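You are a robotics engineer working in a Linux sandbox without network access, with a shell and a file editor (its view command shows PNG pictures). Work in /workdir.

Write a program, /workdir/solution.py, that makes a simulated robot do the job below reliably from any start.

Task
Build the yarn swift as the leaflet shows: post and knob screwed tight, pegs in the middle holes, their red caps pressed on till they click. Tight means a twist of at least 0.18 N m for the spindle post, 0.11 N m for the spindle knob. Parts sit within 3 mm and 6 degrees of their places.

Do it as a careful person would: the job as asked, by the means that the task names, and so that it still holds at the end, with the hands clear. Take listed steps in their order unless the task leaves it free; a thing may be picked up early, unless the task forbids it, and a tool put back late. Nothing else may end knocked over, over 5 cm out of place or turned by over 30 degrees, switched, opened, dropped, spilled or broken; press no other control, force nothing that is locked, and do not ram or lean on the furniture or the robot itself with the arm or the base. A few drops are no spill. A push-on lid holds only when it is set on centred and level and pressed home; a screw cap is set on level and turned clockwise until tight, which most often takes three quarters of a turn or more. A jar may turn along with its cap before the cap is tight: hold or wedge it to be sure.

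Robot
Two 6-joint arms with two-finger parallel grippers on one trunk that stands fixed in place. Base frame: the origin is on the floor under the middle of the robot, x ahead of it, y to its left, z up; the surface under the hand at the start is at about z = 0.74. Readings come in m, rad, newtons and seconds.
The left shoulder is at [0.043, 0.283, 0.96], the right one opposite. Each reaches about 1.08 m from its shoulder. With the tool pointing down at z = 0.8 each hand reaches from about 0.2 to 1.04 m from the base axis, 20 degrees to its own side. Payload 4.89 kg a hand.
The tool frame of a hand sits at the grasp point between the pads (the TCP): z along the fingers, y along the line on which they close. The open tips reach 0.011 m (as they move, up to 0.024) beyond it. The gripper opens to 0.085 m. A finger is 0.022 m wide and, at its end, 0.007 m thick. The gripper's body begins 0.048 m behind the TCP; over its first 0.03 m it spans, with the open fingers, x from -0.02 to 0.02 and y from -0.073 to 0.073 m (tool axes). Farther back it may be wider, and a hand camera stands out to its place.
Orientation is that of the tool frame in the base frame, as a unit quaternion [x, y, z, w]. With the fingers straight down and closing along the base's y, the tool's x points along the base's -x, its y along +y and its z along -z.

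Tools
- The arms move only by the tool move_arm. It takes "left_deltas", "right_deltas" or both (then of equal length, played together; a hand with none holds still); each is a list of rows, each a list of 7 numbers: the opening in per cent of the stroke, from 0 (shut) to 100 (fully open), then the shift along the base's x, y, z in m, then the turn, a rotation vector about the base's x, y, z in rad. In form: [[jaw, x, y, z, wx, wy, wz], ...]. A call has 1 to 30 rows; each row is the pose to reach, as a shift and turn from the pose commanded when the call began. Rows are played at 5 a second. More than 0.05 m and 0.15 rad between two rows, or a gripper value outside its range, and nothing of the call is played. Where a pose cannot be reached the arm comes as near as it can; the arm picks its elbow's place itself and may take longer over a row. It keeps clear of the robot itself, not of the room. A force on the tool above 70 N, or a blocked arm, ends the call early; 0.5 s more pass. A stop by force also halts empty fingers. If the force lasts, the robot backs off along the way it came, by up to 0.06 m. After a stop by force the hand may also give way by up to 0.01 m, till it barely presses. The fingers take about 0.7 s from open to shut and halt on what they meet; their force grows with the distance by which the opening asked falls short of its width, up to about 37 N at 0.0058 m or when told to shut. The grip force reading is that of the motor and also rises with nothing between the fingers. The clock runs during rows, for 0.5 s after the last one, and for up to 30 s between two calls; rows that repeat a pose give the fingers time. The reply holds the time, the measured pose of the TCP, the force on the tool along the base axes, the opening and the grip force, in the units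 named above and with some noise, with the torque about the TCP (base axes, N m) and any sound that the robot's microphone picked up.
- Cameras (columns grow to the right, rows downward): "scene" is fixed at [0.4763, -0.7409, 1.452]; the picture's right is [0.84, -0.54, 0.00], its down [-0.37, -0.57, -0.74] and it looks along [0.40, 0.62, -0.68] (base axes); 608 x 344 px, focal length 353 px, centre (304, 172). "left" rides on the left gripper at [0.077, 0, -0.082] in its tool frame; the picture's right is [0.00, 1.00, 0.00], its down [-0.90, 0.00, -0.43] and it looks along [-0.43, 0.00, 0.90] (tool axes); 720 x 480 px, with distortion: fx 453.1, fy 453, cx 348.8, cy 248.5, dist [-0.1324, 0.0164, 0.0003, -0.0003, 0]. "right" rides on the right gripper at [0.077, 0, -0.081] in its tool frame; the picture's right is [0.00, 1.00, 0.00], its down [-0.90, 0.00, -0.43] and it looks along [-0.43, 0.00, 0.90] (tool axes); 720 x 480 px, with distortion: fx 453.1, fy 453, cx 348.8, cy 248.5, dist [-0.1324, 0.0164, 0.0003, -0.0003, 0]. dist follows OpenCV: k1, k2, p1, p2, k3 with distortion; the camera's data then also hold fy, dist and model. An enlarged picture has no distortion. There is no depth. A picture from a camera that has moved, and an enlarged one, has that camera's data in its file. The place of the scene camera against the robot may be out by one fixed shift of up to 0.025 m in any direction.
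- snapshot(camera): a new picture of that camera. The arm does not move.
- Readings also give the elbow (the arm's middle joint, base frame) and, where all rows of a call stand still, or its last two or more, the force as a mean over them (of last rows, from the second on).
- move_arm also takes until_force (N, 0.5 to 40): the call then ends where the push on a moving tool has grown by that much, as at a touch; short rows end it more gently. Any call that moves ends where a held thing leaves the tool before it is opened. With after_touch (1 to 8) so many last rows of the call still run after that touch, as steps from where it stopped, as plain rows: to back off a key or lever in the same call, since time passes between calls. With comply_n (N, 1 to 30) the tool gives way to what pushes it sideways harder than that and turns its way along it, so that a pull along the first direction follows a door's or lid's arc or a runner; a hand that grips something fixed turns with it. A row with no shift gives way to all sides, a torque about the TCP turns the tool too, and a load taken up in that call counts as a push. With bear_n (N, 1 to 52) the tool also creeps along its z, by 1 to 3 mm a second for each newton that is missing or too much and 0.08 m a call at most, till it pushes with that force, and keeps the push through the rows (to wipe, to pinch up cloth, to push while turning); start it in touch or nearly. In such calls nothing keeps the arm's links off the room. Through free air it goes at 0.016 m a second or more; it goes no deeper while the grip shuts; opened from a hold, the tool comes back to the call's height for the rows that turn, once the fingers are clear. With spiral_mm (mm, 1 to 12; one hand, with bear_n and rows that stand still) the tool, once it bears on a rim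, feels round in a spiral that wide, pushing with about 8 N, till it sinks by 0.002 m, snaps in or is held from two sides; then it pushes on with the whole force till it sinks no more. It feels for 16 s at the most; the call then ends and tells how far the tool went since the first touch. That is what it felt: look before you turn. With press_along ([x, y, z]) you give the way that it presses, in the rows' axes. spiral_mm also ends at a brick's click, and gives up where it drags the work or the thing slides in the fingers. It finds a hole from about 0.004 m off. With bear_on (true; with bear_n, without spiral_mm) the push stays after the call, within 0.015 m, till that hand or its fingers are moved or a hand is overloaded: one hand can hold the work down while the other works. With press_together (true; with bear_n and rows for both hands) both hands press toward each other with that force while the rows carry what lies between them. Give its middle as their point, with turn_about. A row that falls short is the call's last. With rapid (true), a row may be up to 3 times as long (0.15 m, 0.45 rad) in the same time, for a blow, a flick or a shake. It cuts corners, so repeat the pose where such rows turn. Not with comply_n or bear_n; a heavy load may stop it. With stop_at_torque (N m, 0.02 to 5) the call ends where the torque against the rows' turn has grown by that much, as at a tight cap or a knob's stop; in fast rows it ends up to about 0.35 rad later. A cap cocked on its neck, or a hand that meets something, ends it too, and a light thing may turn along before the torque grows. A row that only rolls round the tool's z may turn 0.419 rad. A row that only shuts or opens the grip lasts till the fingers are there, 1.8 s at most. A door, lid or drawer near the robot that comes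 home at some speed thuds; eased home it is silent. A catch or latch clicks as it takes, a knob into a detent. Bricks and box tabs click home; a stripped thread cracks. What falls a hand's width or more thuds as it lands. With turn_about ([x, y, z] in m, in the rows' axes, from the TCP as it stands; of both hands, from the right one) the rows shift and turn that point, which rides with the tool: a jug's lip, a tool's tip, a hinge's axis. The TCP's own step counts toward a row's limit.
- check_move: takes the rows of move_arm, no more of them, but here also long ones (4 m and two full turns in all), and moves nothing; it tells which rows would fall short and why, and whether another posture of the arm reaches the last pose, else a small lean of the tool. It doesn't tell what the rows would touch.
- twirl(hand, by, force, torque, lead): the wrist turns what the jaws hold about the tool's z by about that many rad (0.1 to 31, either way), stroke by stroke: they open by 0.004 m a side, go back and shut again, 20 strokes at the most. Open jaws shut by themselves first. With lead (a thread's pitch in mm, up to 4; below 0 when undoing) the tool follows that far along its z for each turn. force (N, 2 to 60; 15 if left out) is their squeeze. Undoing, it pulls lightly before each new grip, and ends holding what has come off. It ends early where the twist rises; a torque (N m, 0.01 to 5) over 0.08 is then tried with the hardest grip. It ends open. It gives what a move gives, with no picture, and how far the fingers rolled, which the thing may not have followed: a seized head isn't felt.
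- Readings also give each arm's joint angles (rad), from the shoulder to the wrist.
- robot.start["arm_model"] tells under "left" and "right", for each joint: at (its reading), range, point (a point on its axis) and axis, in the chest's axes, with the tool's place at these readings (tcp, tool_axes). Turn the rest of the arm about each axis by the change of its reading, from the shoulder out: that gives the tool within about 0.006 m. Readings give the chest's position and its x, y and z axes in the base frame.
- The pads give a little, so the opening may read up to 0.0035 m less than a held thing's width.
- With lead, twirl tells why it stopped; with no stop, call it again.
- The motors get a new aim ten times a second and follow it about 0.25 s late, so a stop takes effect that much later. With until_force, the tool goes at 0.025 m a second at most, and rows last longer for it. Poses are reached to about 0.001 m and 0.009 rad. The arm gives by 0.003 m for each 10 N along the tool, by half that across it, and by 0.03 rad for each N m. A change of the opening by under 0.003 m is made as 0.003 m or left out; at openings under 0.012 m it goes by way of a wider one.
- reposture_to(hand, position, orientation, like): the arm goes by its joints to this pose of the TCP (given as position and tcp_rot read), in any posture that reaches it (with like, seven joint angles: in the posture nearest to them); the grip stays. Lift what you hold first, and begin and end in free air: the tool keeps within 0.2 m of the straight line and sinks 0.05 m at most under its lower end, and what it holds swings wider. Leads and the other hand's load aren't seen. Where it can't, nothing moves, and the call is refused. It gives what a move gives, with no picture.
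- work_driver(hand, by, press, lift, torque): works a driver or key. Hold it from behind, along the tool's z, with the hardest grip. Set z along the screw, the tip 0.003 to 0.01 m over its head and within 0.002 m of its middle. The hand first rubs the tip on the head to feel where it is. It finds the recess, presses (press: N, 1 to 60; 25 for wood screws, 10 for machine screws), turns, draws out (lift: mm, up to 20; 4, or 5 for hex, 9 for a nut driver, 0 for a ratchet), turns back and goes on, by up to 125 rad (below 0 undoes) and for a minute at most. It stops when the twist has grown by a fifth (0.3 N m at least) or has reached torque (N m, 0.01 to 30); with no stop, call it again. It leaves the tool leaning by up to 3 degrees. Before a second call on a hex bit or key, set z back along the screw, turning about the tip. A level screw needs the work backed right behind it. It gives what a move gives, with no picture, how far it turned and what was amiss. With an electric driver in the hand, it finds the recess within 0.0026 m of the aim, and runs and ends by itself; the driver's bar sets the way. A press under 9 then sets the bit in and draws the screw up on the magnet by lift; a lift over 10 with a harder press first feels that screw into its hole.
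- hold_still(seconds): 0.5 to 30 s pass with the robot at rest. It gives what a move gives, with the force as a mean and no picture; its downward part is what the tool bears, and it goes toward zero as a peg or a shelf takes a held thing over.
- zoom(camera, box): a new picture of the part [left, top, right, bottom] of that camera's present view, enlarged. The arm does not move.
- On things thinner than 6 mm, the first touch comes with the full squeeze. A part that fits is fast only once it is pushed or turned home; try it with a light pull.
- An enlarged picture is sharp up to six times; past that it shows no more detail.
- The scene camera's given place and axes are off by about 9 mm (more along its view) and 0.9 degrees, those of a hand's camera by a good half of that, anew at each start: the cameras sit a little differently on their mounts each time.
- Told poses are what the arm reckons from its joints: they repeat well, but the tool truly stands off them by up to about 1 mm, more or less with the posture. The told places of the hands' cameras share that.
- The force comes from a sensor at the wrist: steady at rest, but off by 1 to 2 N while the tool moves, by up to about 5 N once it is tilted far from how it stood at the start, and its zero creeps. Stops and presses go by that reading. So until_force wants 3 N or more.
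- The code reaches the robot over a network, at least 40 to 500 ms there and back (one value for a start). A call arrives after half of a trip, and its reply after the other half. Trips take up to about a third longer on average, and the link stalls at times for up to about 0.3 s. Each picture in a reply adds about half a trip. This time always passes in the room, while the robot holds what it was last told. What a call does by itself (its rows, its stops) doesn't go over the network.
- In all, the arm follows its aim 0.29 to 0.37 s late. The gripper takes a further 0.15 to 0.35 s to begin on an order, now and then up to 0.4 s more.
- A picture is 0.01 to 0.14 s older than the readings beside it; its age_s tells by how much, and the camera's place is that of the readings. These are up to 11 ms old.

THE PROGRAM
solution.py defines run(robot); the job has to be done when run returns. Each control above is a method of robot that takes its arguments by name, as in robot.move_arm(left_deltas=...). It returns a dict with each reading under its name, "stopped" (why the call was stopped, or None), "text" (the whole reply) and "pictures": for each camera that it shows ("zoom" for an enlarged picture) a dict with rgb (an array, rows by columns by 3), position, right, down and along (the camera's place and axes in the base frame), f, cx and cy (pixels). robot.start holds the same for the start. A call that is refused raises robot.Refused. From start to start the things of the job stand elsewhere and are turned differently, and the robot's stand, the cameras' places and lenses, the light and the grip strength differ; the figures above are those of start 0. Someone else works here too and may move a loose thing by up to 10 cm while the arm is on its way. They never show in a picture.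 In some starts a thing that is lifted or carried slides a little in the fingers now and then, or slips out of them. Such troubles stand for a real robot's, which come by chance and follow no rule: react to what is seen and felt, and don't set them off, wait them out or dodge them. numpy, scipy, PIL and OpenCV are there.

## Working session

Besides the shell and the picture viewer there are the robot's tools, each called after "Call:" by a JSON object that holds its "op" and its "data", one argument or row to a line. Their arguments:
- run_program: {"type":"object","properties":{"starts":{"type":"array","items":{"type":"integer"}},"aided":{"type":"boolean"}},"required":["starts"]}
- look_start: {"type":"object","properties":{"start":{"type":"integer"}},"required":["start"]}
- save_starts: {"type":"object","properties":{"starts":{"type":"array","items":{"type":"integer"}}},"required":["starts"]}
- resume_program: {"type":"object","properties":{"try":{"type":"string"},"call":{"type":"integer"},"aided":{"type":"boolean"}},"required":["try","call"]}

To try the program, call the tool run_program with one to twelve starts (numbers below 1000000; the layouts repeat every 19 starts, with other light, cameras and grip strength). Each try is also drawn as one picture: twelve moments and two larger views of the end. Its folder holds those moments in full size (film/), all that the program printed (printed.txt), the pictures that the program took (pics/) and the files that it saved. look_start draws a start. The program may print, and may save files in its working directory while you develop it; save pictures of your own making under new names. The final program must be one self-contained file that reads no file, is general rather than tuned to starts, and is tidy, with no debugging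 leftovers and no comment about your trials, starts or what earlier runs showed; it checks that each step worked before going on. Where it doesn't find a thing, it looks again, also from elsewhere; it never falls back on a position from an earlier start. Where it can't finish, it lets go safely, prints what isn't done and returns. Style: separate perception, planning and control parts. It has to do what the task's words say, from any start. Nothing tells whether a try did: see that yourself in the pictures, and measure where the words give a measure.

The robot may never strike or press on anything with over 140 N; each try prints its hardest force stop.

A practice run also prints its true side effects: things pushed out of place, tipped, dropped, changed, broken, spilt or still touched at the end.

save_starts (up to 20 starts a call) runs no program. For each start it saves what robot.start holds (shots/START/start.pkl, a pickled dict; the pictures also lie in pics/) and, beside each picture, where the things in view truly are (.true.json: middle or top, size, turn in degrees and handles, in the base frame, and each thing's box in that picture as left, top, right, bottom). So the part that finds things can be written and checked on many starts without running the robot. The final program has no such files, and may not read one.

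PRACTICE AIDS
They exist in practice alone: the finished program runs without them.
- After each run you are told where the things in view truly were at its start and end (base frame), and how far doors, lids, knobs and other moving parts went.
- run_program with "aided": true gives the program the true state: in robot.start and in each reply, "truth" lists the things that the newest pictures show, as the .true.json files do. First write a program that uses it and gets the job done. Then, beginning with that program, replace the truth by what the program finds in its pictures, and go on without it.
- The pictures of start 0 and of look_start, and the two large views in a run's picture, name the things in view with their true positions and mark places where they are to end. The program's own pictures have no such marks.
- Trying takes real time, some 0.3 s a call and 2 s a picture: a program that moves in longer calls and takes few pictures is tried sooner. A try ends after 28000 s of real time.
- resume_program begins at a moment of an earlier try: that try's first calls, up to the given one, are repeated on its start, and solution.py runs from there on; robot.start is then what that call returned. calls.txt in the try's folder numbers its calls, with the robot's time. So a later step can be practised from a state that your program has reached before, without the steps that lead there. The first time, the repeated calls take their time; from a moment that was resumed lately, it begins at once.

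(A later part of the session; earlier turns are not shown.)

```bash
cd /workdir && sed -n 480,945p src/c_planning.py
```

```text
        tool = shifted(goal @ grasp.tool, UP * grasp.drop)
        cost += descent_cost(arm, room, tool, grasp.width + RELEASE_PLAY, rise)
        best = min(best, (cost, goal), key=lambda option: option[0])
    return best


@dataclass
class Move:
    """One part goes to a goal: into a seat, or without one to another place on the table."""
    part: Part
    arm: Arm
    grasp: Grasp
    goal: np.ndarray
    cost: float
    seat: Seat = None
    drag: list = None       # the part's poses on its way, where it is not lifted
    partner: "Move" = None      # what the other hand does: press at the same time, or take the part over


def cheapest(moves):
    return min((move for move in moves if move is not None and move.cost < np.inf),
               key=lambda move: move.cost, default=None)


def plan_move(options, room, part, goals, rise, seat=None):
    """The best move that joins one of the ways to take a part with one of the goals, or None."""
    best, since = None, 0
    for cost, arm, grasp in options:
        if best is None or cost < best.cost - 0.2:
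            placing, goal = best_goal(arm, room, grasp, goals, rise)
            best = cheapest([best, Move(part, arm, grasp, goal, cost + placing, seat)])
        since += best is not None
        if since > 40:
            break
    return best


# --------------------------------------------------------------------------------------
# Choosing the next move
# --------------------------------------------------------------------------------------

WALLS = [box((0.2, -1.0, 0.5), (1.6, -0.82, 2.0)), box((1.38, -1.0, 0.5), (1.6, 1.0, 2.0))]


def stretch(arm, point, reach=0.86):
    """How far a point lies beyond the arm's easy reach with the fingers down."""
    return max(0.0, np.linalg.norm(point[:2] - arm.shoulder[:2]) - reach)


def seat_spheres(seats, site):
    return np.vstack([placed_spheres(seat.kind, site @ seat.place) for seat in seats])


@dataclass
class Planner:
    """Decides from the scene what to move next, with which arm and to where."""

    scene: Scene
    arms: list
    failed: list = field(default_factory=list)      # the tool's poses in grasps that have led to trouble
    spared: list = field(default_factory=list)      # solids in which nothing may be put down

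    def room(self, without=(), more=()):
        return Room(self.scene.solids(without) + WALLS + list(more), self.scene.table_edge, self.failed)

    def seat_for(self, part):
        return next(seat for seat in self.scene.seats if seat.kind == part.kind and seat.part is None)

    def built_before(self, seat, rotor):
        """The solids of all that has yet to be built before a seat has its turn, for a pose of the swift's arms."""
        earlier = self.scene.seats[:self.scene.seats.index(seat)]
        return [solid for other in earlier if other.part is None
                for solid in Part(other.kind, (rotor if other.turns else self.scene.base) @ other.place).solids()]

    def supposing(self, offset=np.zeros(3), angle=0.0):
        """A planner for a copy of the scene in which the swift is shifted and its arms are turned."""
        scene = copy.deepcopy(self.scene)
        scene.move_swift(shifted(scene.base, offset), shifted(scene.rotor @ upright(0, 0, 0, angle), offset))
        return replace(self, scene=scene)

    def site_cost(self, site, overhang=-0.01):
        """How hard it is to reach a swift at a pose; its foot may pass the table's edge by an overhang."""
        if seat_spheres(self.scene.seats[:2], site)[:, 0].min() < self.scene.table_edge - overhang:
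            return np.inf
        peg_arm = min(self.arms, key=lambda arm: np.linalg.norm(arm.shoulder - self.scene.one("rack").frame[:3, 3]))
        holes = sorted(to_world(site, HOLE_PLACES), key=lambda hole: -hole[1])
        return 12 * (sum(stretch(arm, site[:3, 3]) for arm in self.arms) + max(stretch(peg_arm, hole) for hole in holes)
                     + max(stretch(arm, hole, 0.84) for arm, hole in zip(np.repeat(self.arms, 2), holes)))

    def choose_site(self):
        """The pose of the swift: in easy reach, clear of what is fixed, with few parts in the way."""
        scene = self.scene
        bars = [seat for seat in scene.seats if seat.kind in BARS]
        movable = [part for part in scene.in_state("loose") if part.kind not in ("washer", "peg")]
        fixed = scene.solids(movable)
        best = (np.inf, None)
        for x, y, yaw in itertools.product(np.arange(0.11, 0.2, 0.015) + scene.table_edge, np.arange(-0.12, 0.11, 0.02),
                                           np.radians([30, 45, 60, 120, 135, 150])):
            site = upright(x, y, yaw=yaw)
            cost = self.site_cost(site)
            if cost < best[0]:
                cost += 40 * (0.07 - clearance(seat_spheres(bars, site), fixed, 0.07))
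                cost += 0.25 * sum(clearance(seat_spheres(bars[:2], site), part.solids()) < 0.025
                                   for part in movable if part.kind != "lower base")
                best = min(best, (cost, site), key=lambda option: option[0])
        if best[1] is None:
            raise Trouble("there is no room for the swift")
        return best[1]

    def to_seat(self, part, seat, options=None, room=None):
        """The best way to put a part into a seat, or None; options are the ways to take it."""
        room = room or self.room([part])
        options = options or picks(self.arms, room, part, grasps_to_seat(part))
        place = shifted(self.scene.place_of(seat), UP * (8 * MM if part.kind == "washer" else 0))
        goals = [(twin, flat_distance(part.frame, place)) for twin in twins(part.kind, place)]
        return plan_move(options, room, part, goals, seat.entry + 0.02, seat)

    def handy_at(self, part, frame):
        """Tell whether a part could go from this pose into its seat when its turn comes."""
        seat, there = self.seat_for(part), Part(part.kind, frame)
        room = self.room([part], self.built_before(seat, self.scene.rotor))
        if stands(there):
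            options = itertools.islice(picks(self.arms, room, there, grasps_to_seat(there)), 40)
            return any(self.to_seat(there, seat, [option], room) for option in options)
        options = itertools.islice(picks(self.arms, room, there, from_above(toppled_grasps(there))), 10)
        places = self.scene.stores("peg") if part.kind == "peg" else [upright(*frame[:2, 3])]
        goals = [(twin, 0.0) for place in places for twin in twins(part.kind, place)]
        return any(plan_move([option], room, there, goals, HOVER) for option in options)

    def keep_off(self, part):
        """What a part that is put by has to keep away from: the other things and the swift's ground."""
        bar = box((-ARM_LENGTH / 2, -BASE_WIDTH / 2, 0), (ARM_LENGTH / 2, BASE_WIDTH / 2, 0.1))
        ground = [bar.placed(site @ upright(0, 0, 0, yaw))
                  for site in (self.scene.base, self.scene.site) for yaw in (0, np.pi / 2)]
        return self.scene.solids([part]) + ground + self.spared

    def free_spots(self, part, poses_at, options):
        """Poses to put a part by in, with their costs, the best first; poses_at gives those for an x and y."""
        solids, edge, arms = self.keep_off(part), self.scene.table_edge, {arm for _, arm, _ in options}
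        spots = []
        for x, y in itertools.product(np.arange(edge + 0.04, 0.96, 0.03), np.arange(-0.66, 0.7, 0.03)):
            reach = min(stretch(arm, np.array([x, y])) for arm in arms)
            for frame in poses_at(x, y) if reach < 0.02 else []:
                spheres = placed_spheres(part.kind, frame)
                margin = spheres[:, 0].min() - edge
                gap = clearance(spheres, solids, 0.06) if margin > 0.015 else 0
                if gap > 0.02:
                    distance = np.linalg.norm((x, y) - part.frame[:2, 3])
                    spots.append((frame, 2 * distance + 30 * reach + 25 * (0.06 - gap) + 8 * max(0, 0.07 - margin)))
        return sorted(spots, key=lambda spot: spot[1])

    def to_spot(self, part, options, spots):
        """The best way to lift a part to one of some spots from which it can be taken further, or None."""
        handy = (spot for spot in spots[:150] if self.handy_at(part, spot[0]))
        while some := list(itertools.islice(handy, 6)):
            goals = [(twin, cost) for frame, cost in some for twin in twins(part.kind, frame)]
            if move := plan_move(options, self.room([part]), part, goals, HOVER):
                return move
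        return None

    def put_by(self, part, options=None):
        """The best way to lift a part to a handier place, or None; one that cannot be stood up is laid on its side."""
        def standing(x, y):
            return [upright(x, y, yaw=yaw) for yaw in (np.arange(6) * np.pi / 6 if part.kind in BARS else [0.0])]

        def on_its_side(x, y):
            return [resting(part.kind, x, y, yaw, np.pi / 2) for yaw in np.arange(8) * np.pi / 4]

        def ways(grasps):
            return options or list(itertools.islice(picks(self.arms, self.room([part]), part, grasps), 60))

        move, grasps = None, grasps_to_table(part)
        if righting := ways(from_above(grasps)):
            holes = [(hole, 0.0) for hole in self.scene.stores("peg")]
            spots = holes if part.kind == "peg" else self.free_spots(part, standing, righting)
            move = self.to_spot(part, righting, spots)
        if move is None and not stands(part) and part.kind not in BARS and (turning := ways(grasps)):
            move = self.to_spot(part, turning, self.free_spots(part, on_its_side, turning))
        return move

    def put_back(self, arm, part, grasp):
        """A way to get a held part out of the hand: to where it came from, or to some free place; or None."""
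        options, goals = [(0.0, arm, grasp)], [(twin, 0.0) for twin in twins(part.kind, part.origin)]
        return plan_move(options, self.room(), part, goals, HOVER) or self.put_by(part, options)

    def drag(self, part):
        """The shortest way to pull a bar over the table to a handier place, or None."""
        room, solids = self.room([part]), self.keep_off(part)
        options = list(itertools.islice(picks(self.arms, room, part, grasps_to_drag(part), lifted=False), 12))
        least = min(0.008, clearance(placed_spheres(part.kind, part.frame), room.solids) - MM)
        shifts = itertools.product((0.04, 0.07, 0.11, 0.16, 0.22), (0, 0.25, -0.25, 0.5, -0.5),
                                   np.arange(12) * np.pi / 6 if options else [])
        for length, yaw, direction in sorted(shifts, key=lambda shift: shift[0] + 0.15 * abs(shift[1])):
            goal = shifted(part.frame @ upright(0, 0, 0, yaw), length * heading(direction))
            way, spheres = line_between(part.frame, goal, 0.015, 0.06), placed_spheres(part.kind, goal)
            if (spheres[:, 0].min() < self.scene.table_edge - 0.02 or clearance(spheres, solids) < 0.025
                    or any(clearance(placed_spheres(part.kind, frame), room.solids) < least for frame in way)
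                    or not self.handy_at(part, goal)):
                continue
            for cost, arm, grasp in options:
                if free_way(arm, room, grasp, way):
                    return Move(part, arm, grasp, goal, cost, drag=way)
        return None

    def nudge(self, part):
        """The shortest way to push a part with shut fingers to where there is room to take it, or None."""
        room, spheres = self.room([part]).above(part.ground()), placed_spheres(part.kind, part.frame)
        axis = long_axis(part.kind, part.frame)
        directions = np.arctan2(axis[1], axis[0]) + np.pi / 8 * np.array([0, 8, *range(1, 8), *range(9, 16)])
        for length, direction in itertools.product((0.04, 0.07, 0.11), directions):
            offset = length * heading(direction)
            if (any(runs_into(spheres, offset, [solid], 2 * MM) for solid in room.solids)
                    or (spheres[:, 0] + offset[0]).min() < self.scene.table_edge + 0.03):
                continue
            way = line_between(part.frame, shifted(part.frame, (length + 0.012) * heading(direction)), 0.015)
            options = itertools.islice(picks(self.arms, room, part, pushes(part, direction), lifted=False), 8)
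            moves = (Move(part, arm, grasp, way[-1], cost, drag=way) for cost, arm, grasp in options
                     if free_way(arm, room, grasp, way))
            if (move := next(moves, None)) and self.would_free(part, push=offset):
                return move
        return None

    def ways_to_take_over(self, part, giver, grasp):
        """Poses in which one hand can hold a bar up for the other, each with the other's arm and grasp."""
        taker = next(arm for arm in self.arms if arm is not giver)
        held_up = [pose((x, 0, 1.1), turn(UP, yaw) @ turn((0, 1, 0), pitch)) for x in (0.55, 0.65)
                   for yaw in np.arange(12) * np.pi / 6 for pitch in (1.2, -1.2, np.pi / 2, -np.pi / 2, 1.95, -1.95)]
        seconds = [second for second in upright_grasps(part.kind, (0.6, -0.6), BAR_OFFSETS)[::-1]
                   if second.opening > second.width + 0.012]
        options = [(posture_cost(giver, frame @ grasp.tool), frame) for frame in held_up]
        options = [(cost + posture_cost(taker, frame @ second.tool) + second.cost, frame, second)
                   for cost, frame in options if cost < 1.2 for second in seconds]
        room = self.room([part])
        for cost, frame, second in sorted(options, key=lambda option: option[0]):
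            if cost == np.inf:
                return
            giving, taking = ([tool, drawn_back(tool)] for tool in (frame @ grasp.tool, frame @ second.tool))
            bar = placed_spheres(part.kind, frame)
            if clearance(bar, room.solids) < 0.02 or path_cost(giver, room, giving, grasp.opening) > 0:
                continue
            body = [solid for tool in giving for solid in arm_as_solids(giver, giver.posture(tool), grasp.opening)]
            links = link_solids(giver, giver.posture(giving[0])) + link_solids(taker, taker.posture(taking[0]))
            if path_cost(taker, self.room([part], body), taking, second.opening) == 0 and clearance(bar, links) > 0.015:
                yield frame, taker, second

    def hand_over(self, part):
        """The way to turn an overturned bar up by passing it from hand to hand, or None."""
        tried = []
        for cost, arm, grasp in itertools.islice(picks(self.arms, self.room([part]), part, toppled_grasps(part)), 30):
            for frame, taker, second in itertools.islice(self.ways_to_take_over(part, arm, grasp), 2):
                if (taker, second) not in tried and (partner := self.put_by(part, [(0.0, taker, second)])):
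                    return Move(part, arm, grasp, frame, cost, partner=partner)
                tried.append((taker, second))
        return None

    def shift(self, part):
        if part.kind not in BARS:
            return self.put_by(part)
        if part.frame[2, 2] < 0.7:
            return self.hand_over(part)
        return self.put_by(part) or (self.drag(part) if stands(part) else None)

    def arms_at(self, rotor):
        """The solids of all that turns on the spindle, for a pose of the swift's arms."""
        return [solid for seat in self.scene.built(True) for solid in Part(seat.kind, rotor @ seat.place).solids()]

    def spin(self, angle):
        """A way to nudge the swift's arms round with open fingers astride one of them, or None."""
        seats = self.scene.built(True)
        parts = [seat.part for seat in seats]
        rotors = turns_of(self.scene.rotor, 0, angle)
        around = self.scene.solids(self.scene.in_state("built"))
        if any(clearance(seat_spheres(seats, rotor), around) < 5 * MM for rotor in rotors[1:]):
            return None
        after = self.room(parts, self.arms_at(rotors[-1]))
        for radius, seat in itertools.product((0.185, 0.075), seats[:2]):
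            grasps = upright_grasps(seat.kind, TILTS, (radius, -radius))
            for cost, arm, grasp in picks(self.arms, self.room([seat.part]), seat.part, grasps, lifted=False):
                beyond = angle + np.sign(angle) * (grasp.opening - grasp.width) / 2 / (radius + FINGER_HALF_WIDTH)
                way = [rotor @ seat.place for rotor in turns_of(self.scene.rotor, 0, beyond) + rotors[-1:]]
                tools = drag_tools(grasp, way)
                if (path_cost(arm, self.room(parts), tools, grasp.opening)
                        + descent_cost(arm, after, tools[-1], grasp.opening, HOVER) < np.inf):
                    return Move(seat.part, arm, grasp, way[-1], cost, seat, way)
        return None

    def align_arms(self, allowed):
        """The move that turns the swift's arms back over its foot, or None."""
        askew = wrap(yaw_of(self.scene.rotor) - yaw_of(self.scene.base), np.pi)
        return self.spin(np.clip(-askew, -0.8, 0.8)) if abs(askew) > allowed else None

    def swift_spheres(self):
        return np.vstack([placed_spheres(part.kind, part.frame) for part in self.scene.in_state("built")])

    def in_the_way(self, offset):
        """The things that the swift would meet on a shift over the table."""
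        spheres = self.swift_spheres()
        return [part for part in self.scene.in_state("loose") + self.scene.in_state("fixed")
                if runs_into(spheres, offset, part.solids(), 8 * MM)]

    def tow(self, offset):
        """The next move for shifting the whole swift, or None: of a thing in its way, or of the swift itself.

        It is pulled by the uppermost part that is fast on its axis.
        """
        built, met = self.scene.in_state("built"), self.in_the_way(offset)
        if (any(part.state == "fixed" for part in met)
                or runs_into(self.swift_spheres(), offset, self.room(self.scene.parts).solids, 0.02)):
            return None
        if met:
            spared = [solid.placed(pose(offset)) for part in built for solid in part.solids()]
            moves = [replace(self, spared=spared).shift(part) for part in met]
            return moves[0] if all(moves) else None
        seat = [seat for seat in self.scene.built(False) if seat.fast and seat.kind not in ("washer", "spacer")][-1]
        way = line_between(seat.part.frame, shifted(seat.part.frame, offset), 0.015)
        grasps = grasps_to_tow(seat.part)
        options = picks(self.arms, self.room([seat.part]), seat.part, grasps, lifted=False, in_sight=0)
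        for cost, arm, grasp in itertools.islice(options, 20):
            if free_way(arm, self.room(built), grasp, way):
                return Move(seat.part, arm, grasp, way[-1], cost, seat, way)
        return None

    def offsets_aside(self, lengths):
        """Shifts of the swift; those that are short, meet nothing and keep it in reach come first."""
        offsets = [length * heading(i * np.pi / 8) for length in lengths for i in range(16) if self.scene.built(False)]
        costs = [self.site_cost(shifted(self.scene.base, offset), 0.03) + 10 * np.linalg.norm(offset)
                 + len(self.in_the_way(offset)) for offset in offsets]
        return [offsets[i] for i in np.argsort(costs) if costs[i] < np.inf]

    def way_home(self):
        """A move toward getting a swift that stands aside back to its site, or None."""
        offset = (self.scene.site - self.scene.base)[:3, 3]
        if np.linalg.norm(offset) < 0.03 or not self.scene.built(False):
            return None
        home = self.supposing(offset)
        for part, same in zip(self.scene.parts, home.scene.parts):
            if part.state == "loose" and home.covered(same) and not self.covered(part):
                return self.shift(part)
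        return self.tow(offset)

    def covered(self, part, rotor=None):
        """Tell whether the swift would keep the hands from a part when its turn comes, with its arms at a pose."""
        rotor = self.scene.rotor if rotor is None else rotor
        coming = self.built_before(self.seat_for(part), rotor)
        room = self.room([part] + [seat.part for seat in self.scene.built(True)], coming + self.arms_at(rotor))
        return not any(picks(self.arms, room, part, grasps_to_table(part)))

    def would_free(self, part, push=np.zeros(3), **change):
        """Tell whether a part could be taken after a push, a shift of the swift or a turn of its arms."""
        then = self.supposing(**change)
        same = then.scene.parts[self.scene.parts.index(part)]
        same.frame = shifted(same.frame, push)
        return bool(then.to_seat(same, then.seat_for(same)) or then.shift(same))

    def ways_to_free(self, part):
        """Moves that make a part handier, the simplest first; None stands for one that cannot be made."""
        yield self.shift(part)
        angles = (0.0, 0.4, -0.75, -0.4, 0.75) if self.scene.built(True) else ()
        for angle in sorted(angles, key=abs)[1:]:
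            if self.would_free(part, angle=angle):
                yield self.spin(angle)
        spheres = placed_spheres(part.kind, part.frame)
        gaps = [(clearance(spheres, other.solids(), 0.1), other) for other in self.scene.in_state("loose")
                if other is not part and other.kind != "washer" and not (other.kind == "peg" and stands(other))]
        near = [pair for pair in sorted(gaps, key=lambda pair: pair[0]) if pair[0] < 0.1]
        for gap, other in near:
            yield replace(self, spared=[solid.grown(gap) for solid in part.solids()]).shift(other)
        if self.scene.built(False) and clearance(self.swift_spheres(), part.solids(), 0.1) < 0.1:
            for offset in self.offsets_aside((0.045, 0.07, 0.10)):
                if part not in self.in_the_way(offset) and any(self.would_free(part, offset=offset, angle=angle)
                                                               for angle in angles[::2] or [0.0]):
                    yield self.tow(offset)
        yield self.nudge(part)
        yield from (self.nudge(other) for gap, other in near if gap < 0.02)

    def free_up(self, part):
        if move := next(filter(None, self.ways_to_free(part)), None):
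            return move
        raise Trouble(f"there is no way to take the {part.kind}")

    def uncover(self, kind):
        """The move that pulls the swift aside from whatever leans on it or lies under it."""
        at_home = flat_distance(self.scene.base, self.scene.site) < 0.03
        for offset in self.offsets_aside((0.07, 0.10)) if at_home else ():
            if move := self.tow(offset):
                return move
        raise Trouble(f"a {kind} is missing")

    def clear_ground(self, seat):
        """A move that has to come before a seat is filled, or None.

        The foot needs its ground, the arms must not cover what is still needed, and they have to
        stand over the foot so that it bears the push on the caps.
        """
        scene = self.scene
        loose = [part for part in scene.in_state("loose") if part.kind != seat.kind or part.kind not in BARS]
        if seat in scene.seats[:2]:
            foot = seat_spheres([other for other in scene.seats[:2] if other.part is None], scene.base)
            for part in loose:
                if clearance(foot, part.solids()) < 0.02:
                    return self.free_up(part)
        askew = wrap(yaw_of(scene.rotor) - yaw_of(scene.base), np.pi)
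        if seat.kind == "lower arm" or abs(askew) > 0.2:
            for part in loose:
                if part.kind not in BARS and self.covered(part, scene.base) and (move := self.shift(part)):
                    return move
        if seat.kind not in ("peg", "cap"):
            return None
        return self.align_arms(0.2 if any(other.kind == "peg" for other in scene.built(True)) else 0.045)

    def ways_to(self, seat, arms, obstacles=()):
        """Moves that bring a hand to the part that sits in a seat, the easiest first."""
        room = self.room([seat.part], obstacles)
        for cost, arm, grasp in picks(arms, room, seat.part, grasps_to_seat(seat.part), lifted=False):
            yield Move(seat.part, arm, grasp, seat.part.frame, cost, seat)

    def pressing(self, seat):
        """The move that presses a cap and the opposite one with both hands, which keeps the arms level; or None."""
        opposite = max(self.scene.steps[-1], key=lambda other: flat_distance(other.place, seat.place))
        left, right = sorted((seat, opposite), key=lambda one: -one.part.frame[1, 3])
        for move in itertools.islice(self.ways_to(left, self.arms[:1]), 20):
            tool = move.grasp.at(left.part.frame)
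            taken = [solid.grown(0.025) for stop in (tool, hover_over(move.arm, tool, HOVER))
                     for solid in arm_as_solids(move.arm, move.arm.posture(stop), move.grasp.opening)]
            if partner := next(self.ways_to(right, self.arms[1:], taken), None):
                return replace(move, partner=partner)
        return None

    def fastening(self, seat):
        """The move that screws down or presses home what already sits in a seat."""
        move = (self.pressing(seat) or self.way_home()) if seat.kind == "cap" else None
        if move := move or next(self.ways_to(seat, self.arms), None) or self.way_home():
            return move
        raise Trouble(f"there is no way to get at the {seat.kind}")

    def next_move(self):
        """The move that takes the job on, or None when it is done."""
        unfinished = self.scene.open_seats()
        if not unfinished:
            return self.align_arms(0.075)
        seats = [seat for seat in unfinished if seat.part is None]
        if not seats:
            return self.fastening(min(unfinished, key=lambda seat: seat.presses))
        parts = [part for part in self.scene.all_of(seats[0].kind) if part.state == "loose"]
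        if not parts:
            return self.uncover(seats[0].kind)
        return (self.clear_ground(seats[0]) or cheapest(self.to_seat(part, seat) for part in parts for seat in seats)
                or self.way_home() or self.free_up(parts[0]))


def free_way(arm, room, grasp, way):
    """Tell whether a hand can take a part along a way over the table and leave it at the end."""
    tools = drag_tools(grasp, way)
    return (path_cost(arm, room, tools, grasp.width)
            + descent_cost(arm, room, tools[-1], min(grasp.opening, grasp.width + RELEASE_PLAY), HOVER) < np.inf)


def turns_of(frame, start, end):
    """A frame turned about its own z from one angle to another, in small steps."""
    return [frame @ upright(0, 0, 0, yaw) for yaw in np.linspace(start, end, int(abs(end - start) / 0.04) + 2)]


def drag_tools(grasp, way):
    """The tool's poses that take a bar along a way over the table; a lean is given up bit by bit."""
    tip, shares = change_between(np.eye(4), grasp.tip), np.linspace(1, 0, len(way))
    return [frame @ changed(np.eye(4), tip * share) @ grasp.tool for frame, share in zip(way, shares)]
```

```bash
cd /workdir && ls runs | tail -30; ls runs/056_start33; cat runs/056_start33/printed.txt; cat dev/sv.py; cat dev/at.py; cat dev/dbg.py; cat dev/topple.py
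```

```text
054_start4
054_start5
054_start6
054_start7
054_start8
054_start9
055_start19
055_start20
055_start21
055_start22
055_start23
055_start24
055_start25
055_start26
055_start27
055_start28
055_start29
055_start30
056_start31
056_start32
056_start33
056_start34
056_start35
056_start36
056_start37
056_start38
056_start39
056_start40
056_start41
056_start42
calls.txt
film
film.png
pics
printed.txt
solution.py
Looking again: the post left the left hand
Looking again: a post is missing
Looking again: a post is missing
Looking again: a post is missing
Stopped, as a post is missing. Not in place: post, washer, spacer, lower arm, upper arm, washer, knob, peg, peg, peg, peg, cap, cap, cap, cap.
# offline survey views
exec(open('/workdir/dev/st.py').read())
from at import pics
_st=pickle.load(open('/workdir/shots/0/start.pkl','rb'))
def _cam(side):
    v=View(_st['pictures'][side]); t=pose(_st[side+'_position'],Rotation.from_quat(_st[side+'_tcp_rot']).as_matrix()); return inverse(t)@v.told
def states(run): return sorted(int(f.split('_')[-1][:-2]) for f in glob.glob(f'/workdir/runs/{run}/state_*.z'))
def zoom_side(run,c):
    l=[x for x in open(f'/workdir/runs/{run}/log.txt') if ' PICK ' in x and int(x.split()[0])<=c]
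    return 'left' if l and ' left ' in l[-1] else 'right'
def views(run,a,b,w=None,width=.085):
    w=w or state(run,states(run)[0]); out=[]
    calls={int(l.split()[0]):l for l in open(f'/workdir/runs/{run}/calls.txt') if l[0].isdigit()}
    for c,f in pics(run,a,b):
        name=f.split('/')[-1]; side='left' if 'left' in name else 'right' if 'right' in name else zoom_side(run,c)
        p=load_pic(f); v=View(p,w.hands[side].mount); 
        if p.get('dist') is not None:
            tool=v.told@inverse(_cam(side)); v.fingers=[s.placed(tool) for s in finger_solids(width)]
        v.call=c; out.append(v)
    return out
PAL=np.array([[0,0,0],[40,110,60],[255,0,0],[255,220,0],[120,60,20],[240,190,110],[255,255,255],[130,130,150],[255,0,255]])
def topimg(top,path='/tmp/a.png',k=2):
    im=(top.shares@PAL).astype(np.uint8)[::-1,::-1]; cv2.imwrite(path,cv2.resize(im[...,::-1],None,fx=k,fy=k,interpolation=cv2.INTER_NEAREST))
# at.py RUN FROM TO [scale]: pictures taken between two calls -> /tmp/a.png
import sys,glob; sys.path[:0]=['/workdir']
from tools import *
def pics(run,a,b):
    calls=[l.split() for l in open(f'/workdir/runs/{run}/calls.txt') if l[0].isdigit()]
    shots=[int(c[0]) for c in calls if c[3] in('zoom','snapshot')]
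    f=[x for x in sorted(glob.glob(f'/workdir/runs/{run}/pics/*.png'),key=lambda x:int(x.split('/')[-1].split('_')[0])) if not x.split('/')[-1].startswith('000')]
    shots=shots[len(shots)-len(f):]
    return [(c,x) for c,x in zip(shots,f) if a<=c<=b]
if __name__=='__main__':
    out=[]
    for spec in sys.argv[1].split(','):
        run,a,b=spec.split(':'); out+=pics(run,int(a),int(b))
    print([c for c,x in out]); sc=float(sys.argv[2]) if len(sys.argv)>2 else .5
    montage([x for c,x in out],min(len(out),int(2/sc)),'/tmp/a.png',sc)
import sys,glob,pickle,os; sys.path[:0]=['/workdir','/workdir/dev']
from tools import load_pic,montage
for _f in sorted(glob.glob('/workdir/src/[a-e]_*.py')): exec(compile(open(_f).read(),_f,'exec'))
np.set_printoptions(suppress=True,precision=2,linewidth=200)
def overlay(v,members,frame,obs=(),col=(0,0,255),im=None):
    im=v.rgb.copy() if im is None else im
    _,px,n=visible_edges(v,members,frame,obs)
    for p in px: cv2.circle(im,(int(round(p[0]*16)),int(round(p[1]*16))),20,col,-1,cv2.LINE_AA,4)
    return im
# planning-only: a part lies toppled somewhere when its turn comes.  topple.py N KIND:PITCH:ROLL ...   (N may be a list a,b,c)
exec(open('/workdir/dev/plan.py').read().split("def work")[0])
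exec('def play'+open('/workdir/dev/sim.py').read().split('def play')[1].split('def job')[0])
def setup(kind,pitch,roll,n):
    rng=np.random.default_rng(n+len(kind)*1000); i=int(rng.integers(19)); s=scene_of(i); P=Planner(s,[Arm('left'),Arm('right')])
    s.site=s.base=s.rotor=P.choose_site(); target=[x for x in s.seats if x.kind==kind][-1]
    for seat in s.seats[:s.seats.index(target)]:
        s.fill(seat,next(p for p in s.all_of(seat.kind) if p.state=='loose')); seat.fast=True
    for p in s.in_state('loose'):
        if any(clearance(placed_spheres(p.kind,p.frame),q.solids())<.02 for q in s.in_state('built')): p.state='lost'
    part=next(p for p in s.all_of(kind) if p.state!='built'); o=part.frame[:2,3].copy(); part.state='loose'
    for _ in range(6000):
        xy=o+(s.base[:2,3]-o)*rng.uniform()*(n<100)+rng.normal(size=2)*(.045 if n<200 else .12); f=resting(kind,*xy,rng.uniform(0,6.3),pitch,roll); sp=placed_spheres(kind,f)
        g=clearance(sp,s.solids([part]))
        if g>.0005 and (n%3 and n//100!=1 or g<.003) and sp[:,0].min()>s.table_edge and sp[:,0].max()<1.1: break
    part.frame=f; return P,part,i
def work(a):
    P,part,i=setup(*a); s=P.scene; f=part.frame; t=time.time(); ok,out=play(P,9,part)
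    print(*a,'L',i,f[:2,3].round(2),f'{time.time()-t:.0f}s',' | '.join(out),flush=True)
    return ok,draw(s.parts,s.leaflet,s.table_edge,f'{a[0]} {a[3]}')
if __name__=='__main__' and 'topple' in sys.argv[0]:
    from multiprocessing import Pool
    N=[int(x) for x in sys.argv[1].split(',') if x] if ',' in sys.argv[1] else range(int(sys.argv[1]))
    jobs=[(k,float(p),float(r),n) for spec in sys.argv[2:] for k,p,r in [spec.split(':')] for n in N]
    with Pool(2) as Q: r=Q.map(work,jobs,1)
    bad=[im for ok,im in r if not ok]; print(len(bad),'bad of',len(r))
    if bad: montage(bad[:12],min(3,len(bad)),'/tmp/a.png')
```

```bash
cd /workdir && cat dev/st.py; cat src/d_control.py; sed -n 125,200p runs/056_start33/calls.txt | cut -c1-170; ls runs/056_start33/pics | tr '\n' ' '; nproc; free -g
```

```text
# offline: load a saved state with a stub robot
exec(open('/workdir/dev/dbg.py').read())
exec(open('/workdir/exp/note.py').read())
def note(*a): print(*a)
class Stub:
    Refused=Exception
    def __init__(s):
        s.start=pickle.load(open('/workdir/shots/0/start.pkl','rb'))
def state(run,call):
    return load_state(Stub(),base64.b64encode(open(f'/workdir/runs/{run}/state_{call}.z','rb').read()))


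# ======================================================================================
# Control
# ======================================================================================

ROLL_RANGE = 2.8
THREAD_PITCH = 1 * MM
SQUEEZE = 8 * MM


class Link:
    """The way to the robot; it keeps what the microphone picks up."""

    def __init__(self, robot):
        self.robot, self.sounds = robot, ""

    def call(self, control, **arguments):
        try:
            reply = getattr(self.robot, control)(**arguments)
        except self.robot.Refused as refusal:
            raise Trouble(f"a call was refused: {refusal}") from refusal
        self.sounds += reply.get("heard") or ""
        return reply

    def check_quiet(self):
        if "thud" in self.sounds:
            raise Trouble("something fell")


class Hand:
    """One arm with its gripper and camera."""

    def __init__(self, link, side):
        self.link, self.side, self.arm = link, side, Arm(side)
        self.mount = np.zeros(6)
        self.load, self.grasp = None, None
        self.in_free_air = True
        self.read(link.robot.start)
        self.opening = min(self.width, JAW_STROKE)
        self.forget_aim()
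        self.first_picture, self.first_tool = link.robot.start["pictures"][side], self.tool

    # Readings

    def read(self, reply):
        self.tool = pose(reply[self.side + "_position"], Rotation.from_quat(reply[self.side + "_tcp_rot"]).as_matrix())
        self.force = np.array(reply[self.side + "_contact_force"])
        self.torque = np.array(reply[self.side + "_wrist_torque"])
        self.width = reply[self.side + "_width"]
        if self.load is not None:
            self.load.frame = self.tool @ inverse(self.grasp.tool)

    def forget_aim(self):
        """Rows count from the commanded pose; where a call has moved that, take the measured one."""
        self.aim, self.aim_readings = self.tool.copy(), 1

    def check_aim(self, allowed):
        error = change_between(self.aim, self.tool)
        if np.linalg.norm(error[:3]) > allowed or np.linalg.norm(error[3:]) > 10 * allowed:
            self.forget_aim()

    def refine_aim(self):
        """After a move through free air the measured pose tells a little more of the commanded one."""
        self.check_aim(3 * MM)
        self.aim_readings = min(self.aim_readings + 1, 10)
        self.aim = changed(self.aim, change_between(self.aim, self.tool) / self.aim_readings)

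    @property
    def posture(self):
        posture = self.arm.posture(self.tool, 0.6)
        if posture is None:
            raise Trouble(f"the {self.side} arm is in an unknown posture")
        return posture

    @property
    def pads(self):
        """The point between the pads, near their tips."""
        return to_world(self.tool, (0, 0, finger_reach(self.width) - 0.01))

    def carried(self):
        """Spheres for the gripper and its load, in the tool frame."""
        spheres = [hand_spheres(round(self.width, 3))]
        if self.load is not None:
            spheres.append(placed_spheres(self.load.kind, inverse(self.grasp.tool)))
        return np.vstack(spheres)

    # Pictures

    def view_of(self, picture):
        return View(picture, self.mount, [solid.placed(self.tool) for solid in finger_solids(self.width)])

    def snapshot(self):
        return self.view_of(self.link.call("snapshot", camera=self.side)["pictures"][self.side])

    def close_up(self, point, radius):
        """An enlarged picture of a ball about a point."""
        lens = View(self.first_picture, self.mount)
        local = to_world(self.first_tool, to_local(self.tool, point))
        half = np.clip(radius * lens.pixels_per_metre(local), lens.size[1] / 12, lens.size[1] / 2 - 1)
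        half = half * lens.size / lens.size[1]
        middle = np.clip(lens.project(local), half, lens.size - half)
        corners = np.rint(np.concatenate([middle - half, middle + half])).astype(int).tolist()
        return self.view_of(self.link.call("zoom", camera=self.side, box=corners)["pictures"]["zoom"])

    def views_of(self, part):
        """Close pictures of a part; a long one is taken end by end."""
        solids = SHAPES[part.kind].solids
        heights = [solid.frame[2, 3] + side * solid.half[2] for solid in solids for side in (-1, 1)]
        low, high = min(heights), max(heights)
        if high - low > 0.06:
            return [self.close_up(to_world(part.frame, (0, 0, z)), 0.028) for z in (low + 0.015, high - 0.01)]
        views = [self.close_up(to_world(part.frame, (0, 0, (low + high) / 2)), 0.033)]
        return views + [self.snapshot()] if part.kind in BARS else views

    # Moves

    def play(self, tools, **options):
        """Move through tool poses in one call; tell why it stopped early, if it did."""
        return self.arrive(self.link.call("move_arm", **self.rows(tools), **options), tools, "bear_n" in options)

    def rows(self, tools):
        jaw = float(np.clip(100 * self.opening / JAW_STROKE, 0, 100))
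        return {self.side + "_deltas": [[jaw, *change_between(self.aim, tool).tolist()] for tool in tools]}

    def arrive(self, reply, tools, crept=False):
        """Take in how a move through tool poses has ended."""
        self.read(reply)
        if reply["stopped"] and "on the row's line" in reply["stopped"]:
            line, gone = change_between(self.aim, tools[-1]), (self.tool - self.aim)[:3, 3]
            self.aim = changed(self.aim, line * (gone @ line[:3]) / (line[:3] @ line[:3] + 1e-12))
            self.check_aim(5 * MM)
        elif reply["stopped"] or crept:
            self.forget_aim()
        else:
            self.aim = tools[-1].copy()
        if self.load is not None and self.width < self.grasp.width - 5 * MM:
            part, self.load = self.load, None
            part.state = "lost"
            raise Trouble(f"the {part.kind} left the {self.side} hand")
        return reply["stopped"]

    def follow(self, stops):
        """Go through postures in free air, starting and ending gently."""
        self.in_free_air = True
        self.check_aim(5 * MM)
        step, angle = (0.02, 0.08) if self.load is not None else (0.036, 0.125)
        way = stops[:1] + [posture for a, b in zip(stops, stops[1:]) for posture in self.arm.sweep(a, b, step, angle)]
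        way = [(way[0] + way[1]) / 2, *way[1:-1], (way[-2] + way[-1]) / 2, way[-1], way[-1]]
        for first in range(0, len(way), 20):
            if stopped := self.play([self.arm.tool(posture) for posture in way[first:first + 20]]):
                raise Trouble(f"the {self.side} arm was stopped: {stopped}")
        self.refine_aim()

    def slide(self, goal, step=0.012, **options):
        """Go to a pose in a straight line; tell why the move stopped early, if it did."""
        self.in_free_air = False
        step = max(step, np.linalg.norm(goal[:3, 3] - self.aim[:3, 3]) / 28)
        return self.play(line_between(self.aim, goal, step)[1:] + [goal], **options)

    def rise(self, height=HOVER, step=0.012):
        """Go up by a height, or by as much of it as the arm reaches."""
        tools = [hover_over(self.arm, self.aim, height * share) for share in (1, 0.75, 0.5, 0.25)]
        self.slide(next((tool for tool in tools if self.arm.posture(tool, 0.1) is not None), self.aim), step)

    def back_off(self):
        """Leave the work straight upward."""
        if not self.in_free_air:
            self.rise(step=3 * MM)
            self.in_free_air = True

    def withdraw(self, opening):
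        """Open the fingers and draw them back along themselves."""
        self.set_jaws(opening)
        self.slide(drawn_back(self.aim), 6 * MM)
        self.in_free_air = True

    def line_up(self, goal, height, along):
        """Hold the load over a pose, most truly along one direction; give the pose to aim at for that.

        The arm only goes to the points of a grid; slight tilts of the load put it on different ones.
        """
        tried, offset = [], np.zeros(2)
        for tilts in itertools.product((0, 0.007, -0.007), repeat=2):
            aim = changed(goal, np.array([*offset, 0, *tilts, 0]))
            self.slide(shifted(aim @ self.grasp.tool, UP * height))
            stray = (self.load.frame - goal)[:3, 3]
            tried.append((np.hypot(stray @ along, 0.3 * stray @ np.cross(UP, along)), aim))
            note("  line up", stray @ along * 1000, stray @ np.cross(UP, along) * 1000)
            if tried[-1][0] < 0.2 * MM:
                break
            offset = offset - stray[:2] / (len(tried) + 1)
        return min(tried, key=lambda trial: trial[0])[1]

    def lower(self, goal, start, end):
        """Bring the load down from one height over a pose to another, or till it touches; tell the height reached."""
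        self.slide(shifted(goal @ self.grasp.tool, UP * start))
        self.slide(shifted(goal @ self.grasp.tool, UP * end), 2 * MM, until_force=4)
        note(" lowered", (self.load.frame - goal)[:3, 3] * 1000, self.force, self.torque)
        return self.load.frame[2, 3] - goal[2, 3]

    def feel_for_hole(self, goal):
        """Circle with a light push till the load sinks; tell its height over a pose."""
        self.play([self.aim] * 5, bear_n=8, spiral_mm=3, press_along=[0.0, 0.0, -1.0])
        note(" SPIRAL", (self.load.frame - goal)[:3, 3] * 1000, self.force, self.torque)
        return self.load.frame[2, 3] - goal[2, 3]

    # The grip

    def set_jaws(self, opening):
        self.opening = opening
        self.play([self.aim] * 2)

    def grip(self, width):
        """Shut the fingers hard; tell whether they found this width."""
        self.set_jaws(width - SQUEEZE)
        return -2.8 * MM < self.width - width < 2 * MM

    def take_on(self, part, grasp):
        """Count a gripped part as the load; the pads have drawn it to their middle and set it square."""
        pads = to_local(self.tool, self.pads)
        change = inverse(self.tool) @ grasp.at(part.frame)
        rotation = turn((0, 1, 0), np.arctan2(change[0, 2], change[2, 2]))
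        between_pads = pose(to_world(change, pads) * (1, 0, 1) - rotation @ pads, rotation)
        self.load, self.grasp = part, grasp
        part.origin, part.state = part.frame, "held"
        self.hold_at(self.tool @ between_pads @ inverse(grasp.tool))

    def hold_at(self, frame):
        self.load.frame, self.grasp = frame, replace(self.grasp, tool=inverse(frame) @ self.tool)

    def let_go(self, frame):
        """Leave the load at a pose and open the fingers."""
        part, self.load = self.load, None
        part.settle(frame)
        self.set_jaws(self.grasp.width + RELEASE_PLAY)

    # Screwing

    def roll_to(self, roll, step, **options):
        """Turn about the tool's own axis; tell why the turn stopped early, if it did."""
        angle = roll - self.posture[5]
        angles = np.linspace(0, angle, min(int(abs(angle) / step) + 2, 30))[1:]
        return self.play([self.aim @ upright(0, 0, 0, a) for a in (*angles, angle)], **options)

    def regrip(self, point, roll):
        """Open, turn the wrist to a roll and shut again with the tool at a point; tell the idle wrist's twist."""
        self.set_jaws(self.grasp.width + 0.01)
        self.slide(shifted(self.aim, UP * 8 * MM))
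        self.forget_aim()
        self.roll_to(roll, 0.4)
        self.refine_aim()
        self.slide(pose(point, self.aim[:3, :3]))
        idle = self.torque[2]
        if not self.grip(self.grasp.width):
            raise Trouble("what is being screwed has left the fingers")
        return idle

    def tighten(self, twist, idle):
        """Push down and turn on in small steps until a twist is felt twice; tell the second greatest one."""
        felt = [0.0, 0.0]
        self.slide(shifted(self.aim, -UP * 6 * MM), 2 * MM)
        while len(felt) < 22 and sorted(felt)[-2] < twist and max(felt) < 1.4 * twist:
            self.play([self.aim @ upright(0, 0, 0, 0.04)] * 3)
            felt.append(self.torque[2] - idle)
            note(" tighten", self.posture[5], felt[-1], self.force, self.tool[2, 3] * 1000)
        self.slide(shifted(self.aim, UP * 5 * MM), 2 * MM)
        return max(sorted(felt)[-2], max(felt) / 1.4)

    def screw(self, run, twist):
        """Screw down what the fingers hold, by about a run, until it resists with more than a twist.

        The push during each stroke pins the work to the table.
        """
        start, travel = self.tool[:3, 3], 0.0
        while travel < run + 3 * MM:
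            roll = self.posture[5]
            resists = self.roll_to(ROLL_RANGE, 0.2, bear_n=8, stop_at_torque=0.08)
            travel += (self.posture[5] - roll) / (2 * np.pi) * THREAD_PITCH
            note(" stroke", bool(resists), travel * 1000, (self.tool[:3, 3] - start) * 1000, self.force, self.torque)
            if resists:
                if self.tighten(1.4 * twist, self.regrip(start - UP * travel, -1.0)) > 1.2 * twist:
                    return
                travel += 0.13 * THREAD_PITCH
            self.regrip(start - UP * travel, -ROLL_RANGE)
        raise Trouble("the thread does not come tight")


def slide_together(hands, goals, step):
    """Take hands to their goals in straight lines, in step with each other."""
    changes = [change_between(hand.aim, goal) for hand, goal in zip(hands, goals)]
    count = min(int(max(np.linalg.norm(change[:3]) for change in changes) / step) + 1, 28)
    shares = [*np.arange(1, count + 1) / count, 1.0]
    ways = [[changed(hand.aim, change * share) for share in shares] for hand, change in zip(hands, changes)]
    rows = {name: deltas for hand, way in zip(hands, ways) for name, deltas in hand.rows(way).items()}
    reply = hands[0].link.call("move_arm", **rows)
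    for hand, way in zip(hands, ways):
        hand.in_free_air = False
        hand.arrive(reply, way)


def press_till_snaps(hands, tops, count, most):
    """Push down from the poses of first touch until so many snaps are heard or a force is reached, then ease off.

    Tells how many snaps were heard.
    """
    def go_to(height, step):
        slide_together(hands, [shifted(top, UP * height) for top in tops], step)

    go_to(4 * MM, 4 * MM)
    link, idle = hands[0].link, [hand.force[2] for hand in hands]
    earlier = link.sounds.count("snap")
    for height in np.arange(1, -30, -1.5) * MM:
        go_to(height, 2 * MM)
        force = max(hand.force[2] - zero for hand, zero in zip(hands, idle))
        sunk = max(top[2, 3] - hand.tool[2, 3] for hand, top in zip(hands, tops))
        note(" press", height * 1000, np.array([[hand.force[2] - zero, (hand.tool - top)[2, 3] * 1000] for hand, zero, top in zip(hands, idle, tops)]).ravel())
        if link.sounds.count("snap") >= earlier + count or force > most or sunk > 0.018:
            break
    go_to(8 * MM, 1.5 * MM)
    return link.sounds.count("snap") - earlier
125 270.2 s move_arm
126 270.4 s zoom
127 270.5 s snapshot
128 276.0 s move_arm
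129 280.5 s move_arm
130 280.7 s zoom
131 280.8 s zoom
132 282.2 s move_arm
133 285.4 s move_arm
134 287.7 s move_arm
135 289.6 s move_arm
136 289.8 s zoom
137 289.9 s zoom
138 294.9 s move_arm
139 297.1 s move_arm
140 302.1 s move_arm
141 304.2 s move_arm
142 304.3 s snapshot
143 306.7 s move_arm
144 306.8 s snapshot
145 310.4 s move_arm
146 310.6 s snapshot
147 313.0 s move_arm
148 313.1 s snapshot
149 316.9 s move_arm
150 319.0 s move_arm
151 320.8 s move_arm
152 320.9 s snapshot
153 323.2 s move_arm
154 323.4 s snapshot
155 327.0 s move_arm
156 327.1 s snapshot
157 329.5 s move_arm
158 329.6 s snapshot
159 357.3 s move_arm
160 359.9 s move_arm
161 360.0 s snapshot
162 363.8 s move_arm
163 363.9 s snapshot
164 366.5 s move_arm
165 366.7 s snapshot
166 369.7 s move_arm
167 369.8 s snapshot
168 373.4 s move_arm
169 373.5 s snapshot
170 378.4 s move_arm
171 380.9 s move_arm
172 381.0 s snapshot
173 384.9 s move_arm
174 385.0 s snapshot
175 387.6 s move_arm
176 387.7 s snapshot
177 390.7 s move_arm
178 390.8 s snapshot
179 394.5 s move_arm
180 394.6 s snapshot
181 427.9 s move_arm
182 428.1 s zoom
183 428.3 s snapshot
184 429.7 s move_arm
185 432.8 s move_arm
186 434.9 s move_arm
187 438.7 s move_arm
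188 440.2 s move_arm
189 443.1 s move_arm
190 447.9 s move_arm
191 448.9 s move_arm
192 451.0 s move_arm
193 451.1 s snapshot
194 453.6 s move_arm
195 453.7 s snapshot
196 457.3 s move_arm
197 457.4 s snapshot
198 459.8 s move_arm
199 459.9 s snapshot
200 463.8 s move_arm
000_left.json 000_left.png 000_right.json 000_right.png 000_scene.json 000_scene.png 004_left.json 004_left.png 006_left.json 006_left.png 009_left.json 009_left.png 011_left.json 011_left.png 015_right.json 015_right.png 017_right.json 017_right.png 020_right.json 020_right.png 022_right.json 022_right.png 025_zoom.json 025_zoom.png 027_zoom.json 027_zoom.png 030_zoom.json 030_zoom.png 032_zoom.json 032_zoom.png 035_zoom.json 035_zoom.png 037_zoom.json 037_zoom.png 040_zoom.json 040_zoom.png 042_zoom.json 042_zoom.png 048_zoom.json 048_zoom.png 050_zoom.json 050_zoom.png 053_zoom.json 053_zoom.png 055_zoom.json 055_zoom.png 058_zoom.json 058_zoom.png 060_zoom.json 060_zoom.png 063_zoom.json 063_zoom.png 065_zoom.json 065_zoom.png 069_zoom.json 069_zoom.png 070_right.json 070_right.png 076_zoom.json 076_zoom.png 077_right.json 077_right.png 081_zoom.json 081_zoom.png 082_right.json 082_right.png 091_zoom.json 091_zoom.png 097_zoom.json 097_zoom.png 099_zoom.json 099_zoom.png 108_zoom.json 108_zoom.png 109_right.json 109_right.png 114_zoom.json 114_zoom.png 115_right.json 115_right.png 119_zoom.json 119_zoom.png 120_right.json 120_right.png 126_zoom.json 126_zoom.png 127_right.json 127_right.png 130_zoom.json 130_zoom.png 131_right.json 131_right.png 137_zoom.json 137_zoom.png 138_right.json 138_right.png 142_zoom.json 142_zoom.png 143_right.json 143_right.png 144_right.json 144_right.png 145_zoom.json 145_zoom.png 152_zoom.json 152_zoom.png 153_right.json 153_right.png 157_zoom.json 157_zoom.png 158_zoom.json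 158_zoom.png 163_zoom.json 163_zoom.png 164_zoom.json 164_zoom.png 170_left.json 170_left.png 172_left.json 172_left.png 174_left.json 174_left.png 177_left.json 177_left.png 181_right.json 181_right.png 183_right.json 183_right.png 185_right.json 185_right.png 188_right.json 188_right.png 192_left.json 192_left.png 194_left.json 194_left.png 196_left.json 196_left.png 198_left.json 198_left.png 200_left.json 200_left.png 204_right.json 204_right.png 206_right.json 206_right.png 208_right.json 208_right.png 210_right.json 210_right.png 212_right.json 212_right.png 215_zoom.json 215_zoom.png 216_right.json 216_right.png 227_left.json 227_left.png 229_left.json 229_left.png 231_left.json 231_left.png 233_left.json 233_left.png 237_right.json 237_right.png 239_right.json 239_right.png 241_right.json 241_right.png 244_right.json 244_right.png 248_left.json 248_left.png 250_left.json 250_left.png 252_left.json 252_left.png 254_left.json 254_left.png 256_left.json 256_left.png 259_right.json 259_right.png 261_right.json 261_right.png 264_right.json 264_right.png 266_right.json 266_right.png 268_right.json 268_right.png 272_left.json 272_left.png 274_left.json 274_left.png 276_left.json 276_left.png 278_left.json 278_left.png 281_right.json 281_right.png 283_right.json 283_right.png 285_right.json 285_right.png 287_right.json 287_right.png 291_left.json 291_left.png 293_left.json 293_left.png 295_left.json 295_left.png 297_left.json 297_left.png 299_left.json 299_left.png 302_right.json 302_right.png 304_right.json 304_right.png 306_right.json 306_right.png 309_right.json 309_right.png 311_right.json 311_right.png 315_left.json 315_left.png 317_left.json 317_left.png 319_left.json 319_left.png 321_left.json 321_left.png 324_right.json 324_right.png 326_right.json 326_right.png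 328_right.json 328_right.png 330_right.json 330_right.png 334_left.json 334_left.png 336_left.json 336_left.png 338_left.json 338_left.png 340_left.json 340_left.png 342_left.json 342_left.png 345_right.json 345_right.png 347_right.json 347_right.png 349_right.json 349_right.png 351_right.json 351_right.png 353_right.json 353_right.png 357_left.json 357_left.png 359_left.json 359_left.png 361_left.json 361_left.png 363_left.json 363_left.png 366_right.json 366_right.png 368_right.json 368_right.png 370_right.json 370_right.png 372_right.json 372_right.png 376_left.json 376_left.png 378_left.json 378_left.png 380_left.json 380_left.png 382_left.json 382_left.png 384_left.json 384_left.png 387_right.json 387_right.png 389_right.json 389_right.png 391_right.json 391_right.png 393_right.json 393_right.png 395_right.json 395_right.png 2
               total        used        free      shared  buff/cache   available
Mem:               3           0           3           0           0           3
Swap:              0           0           0
```

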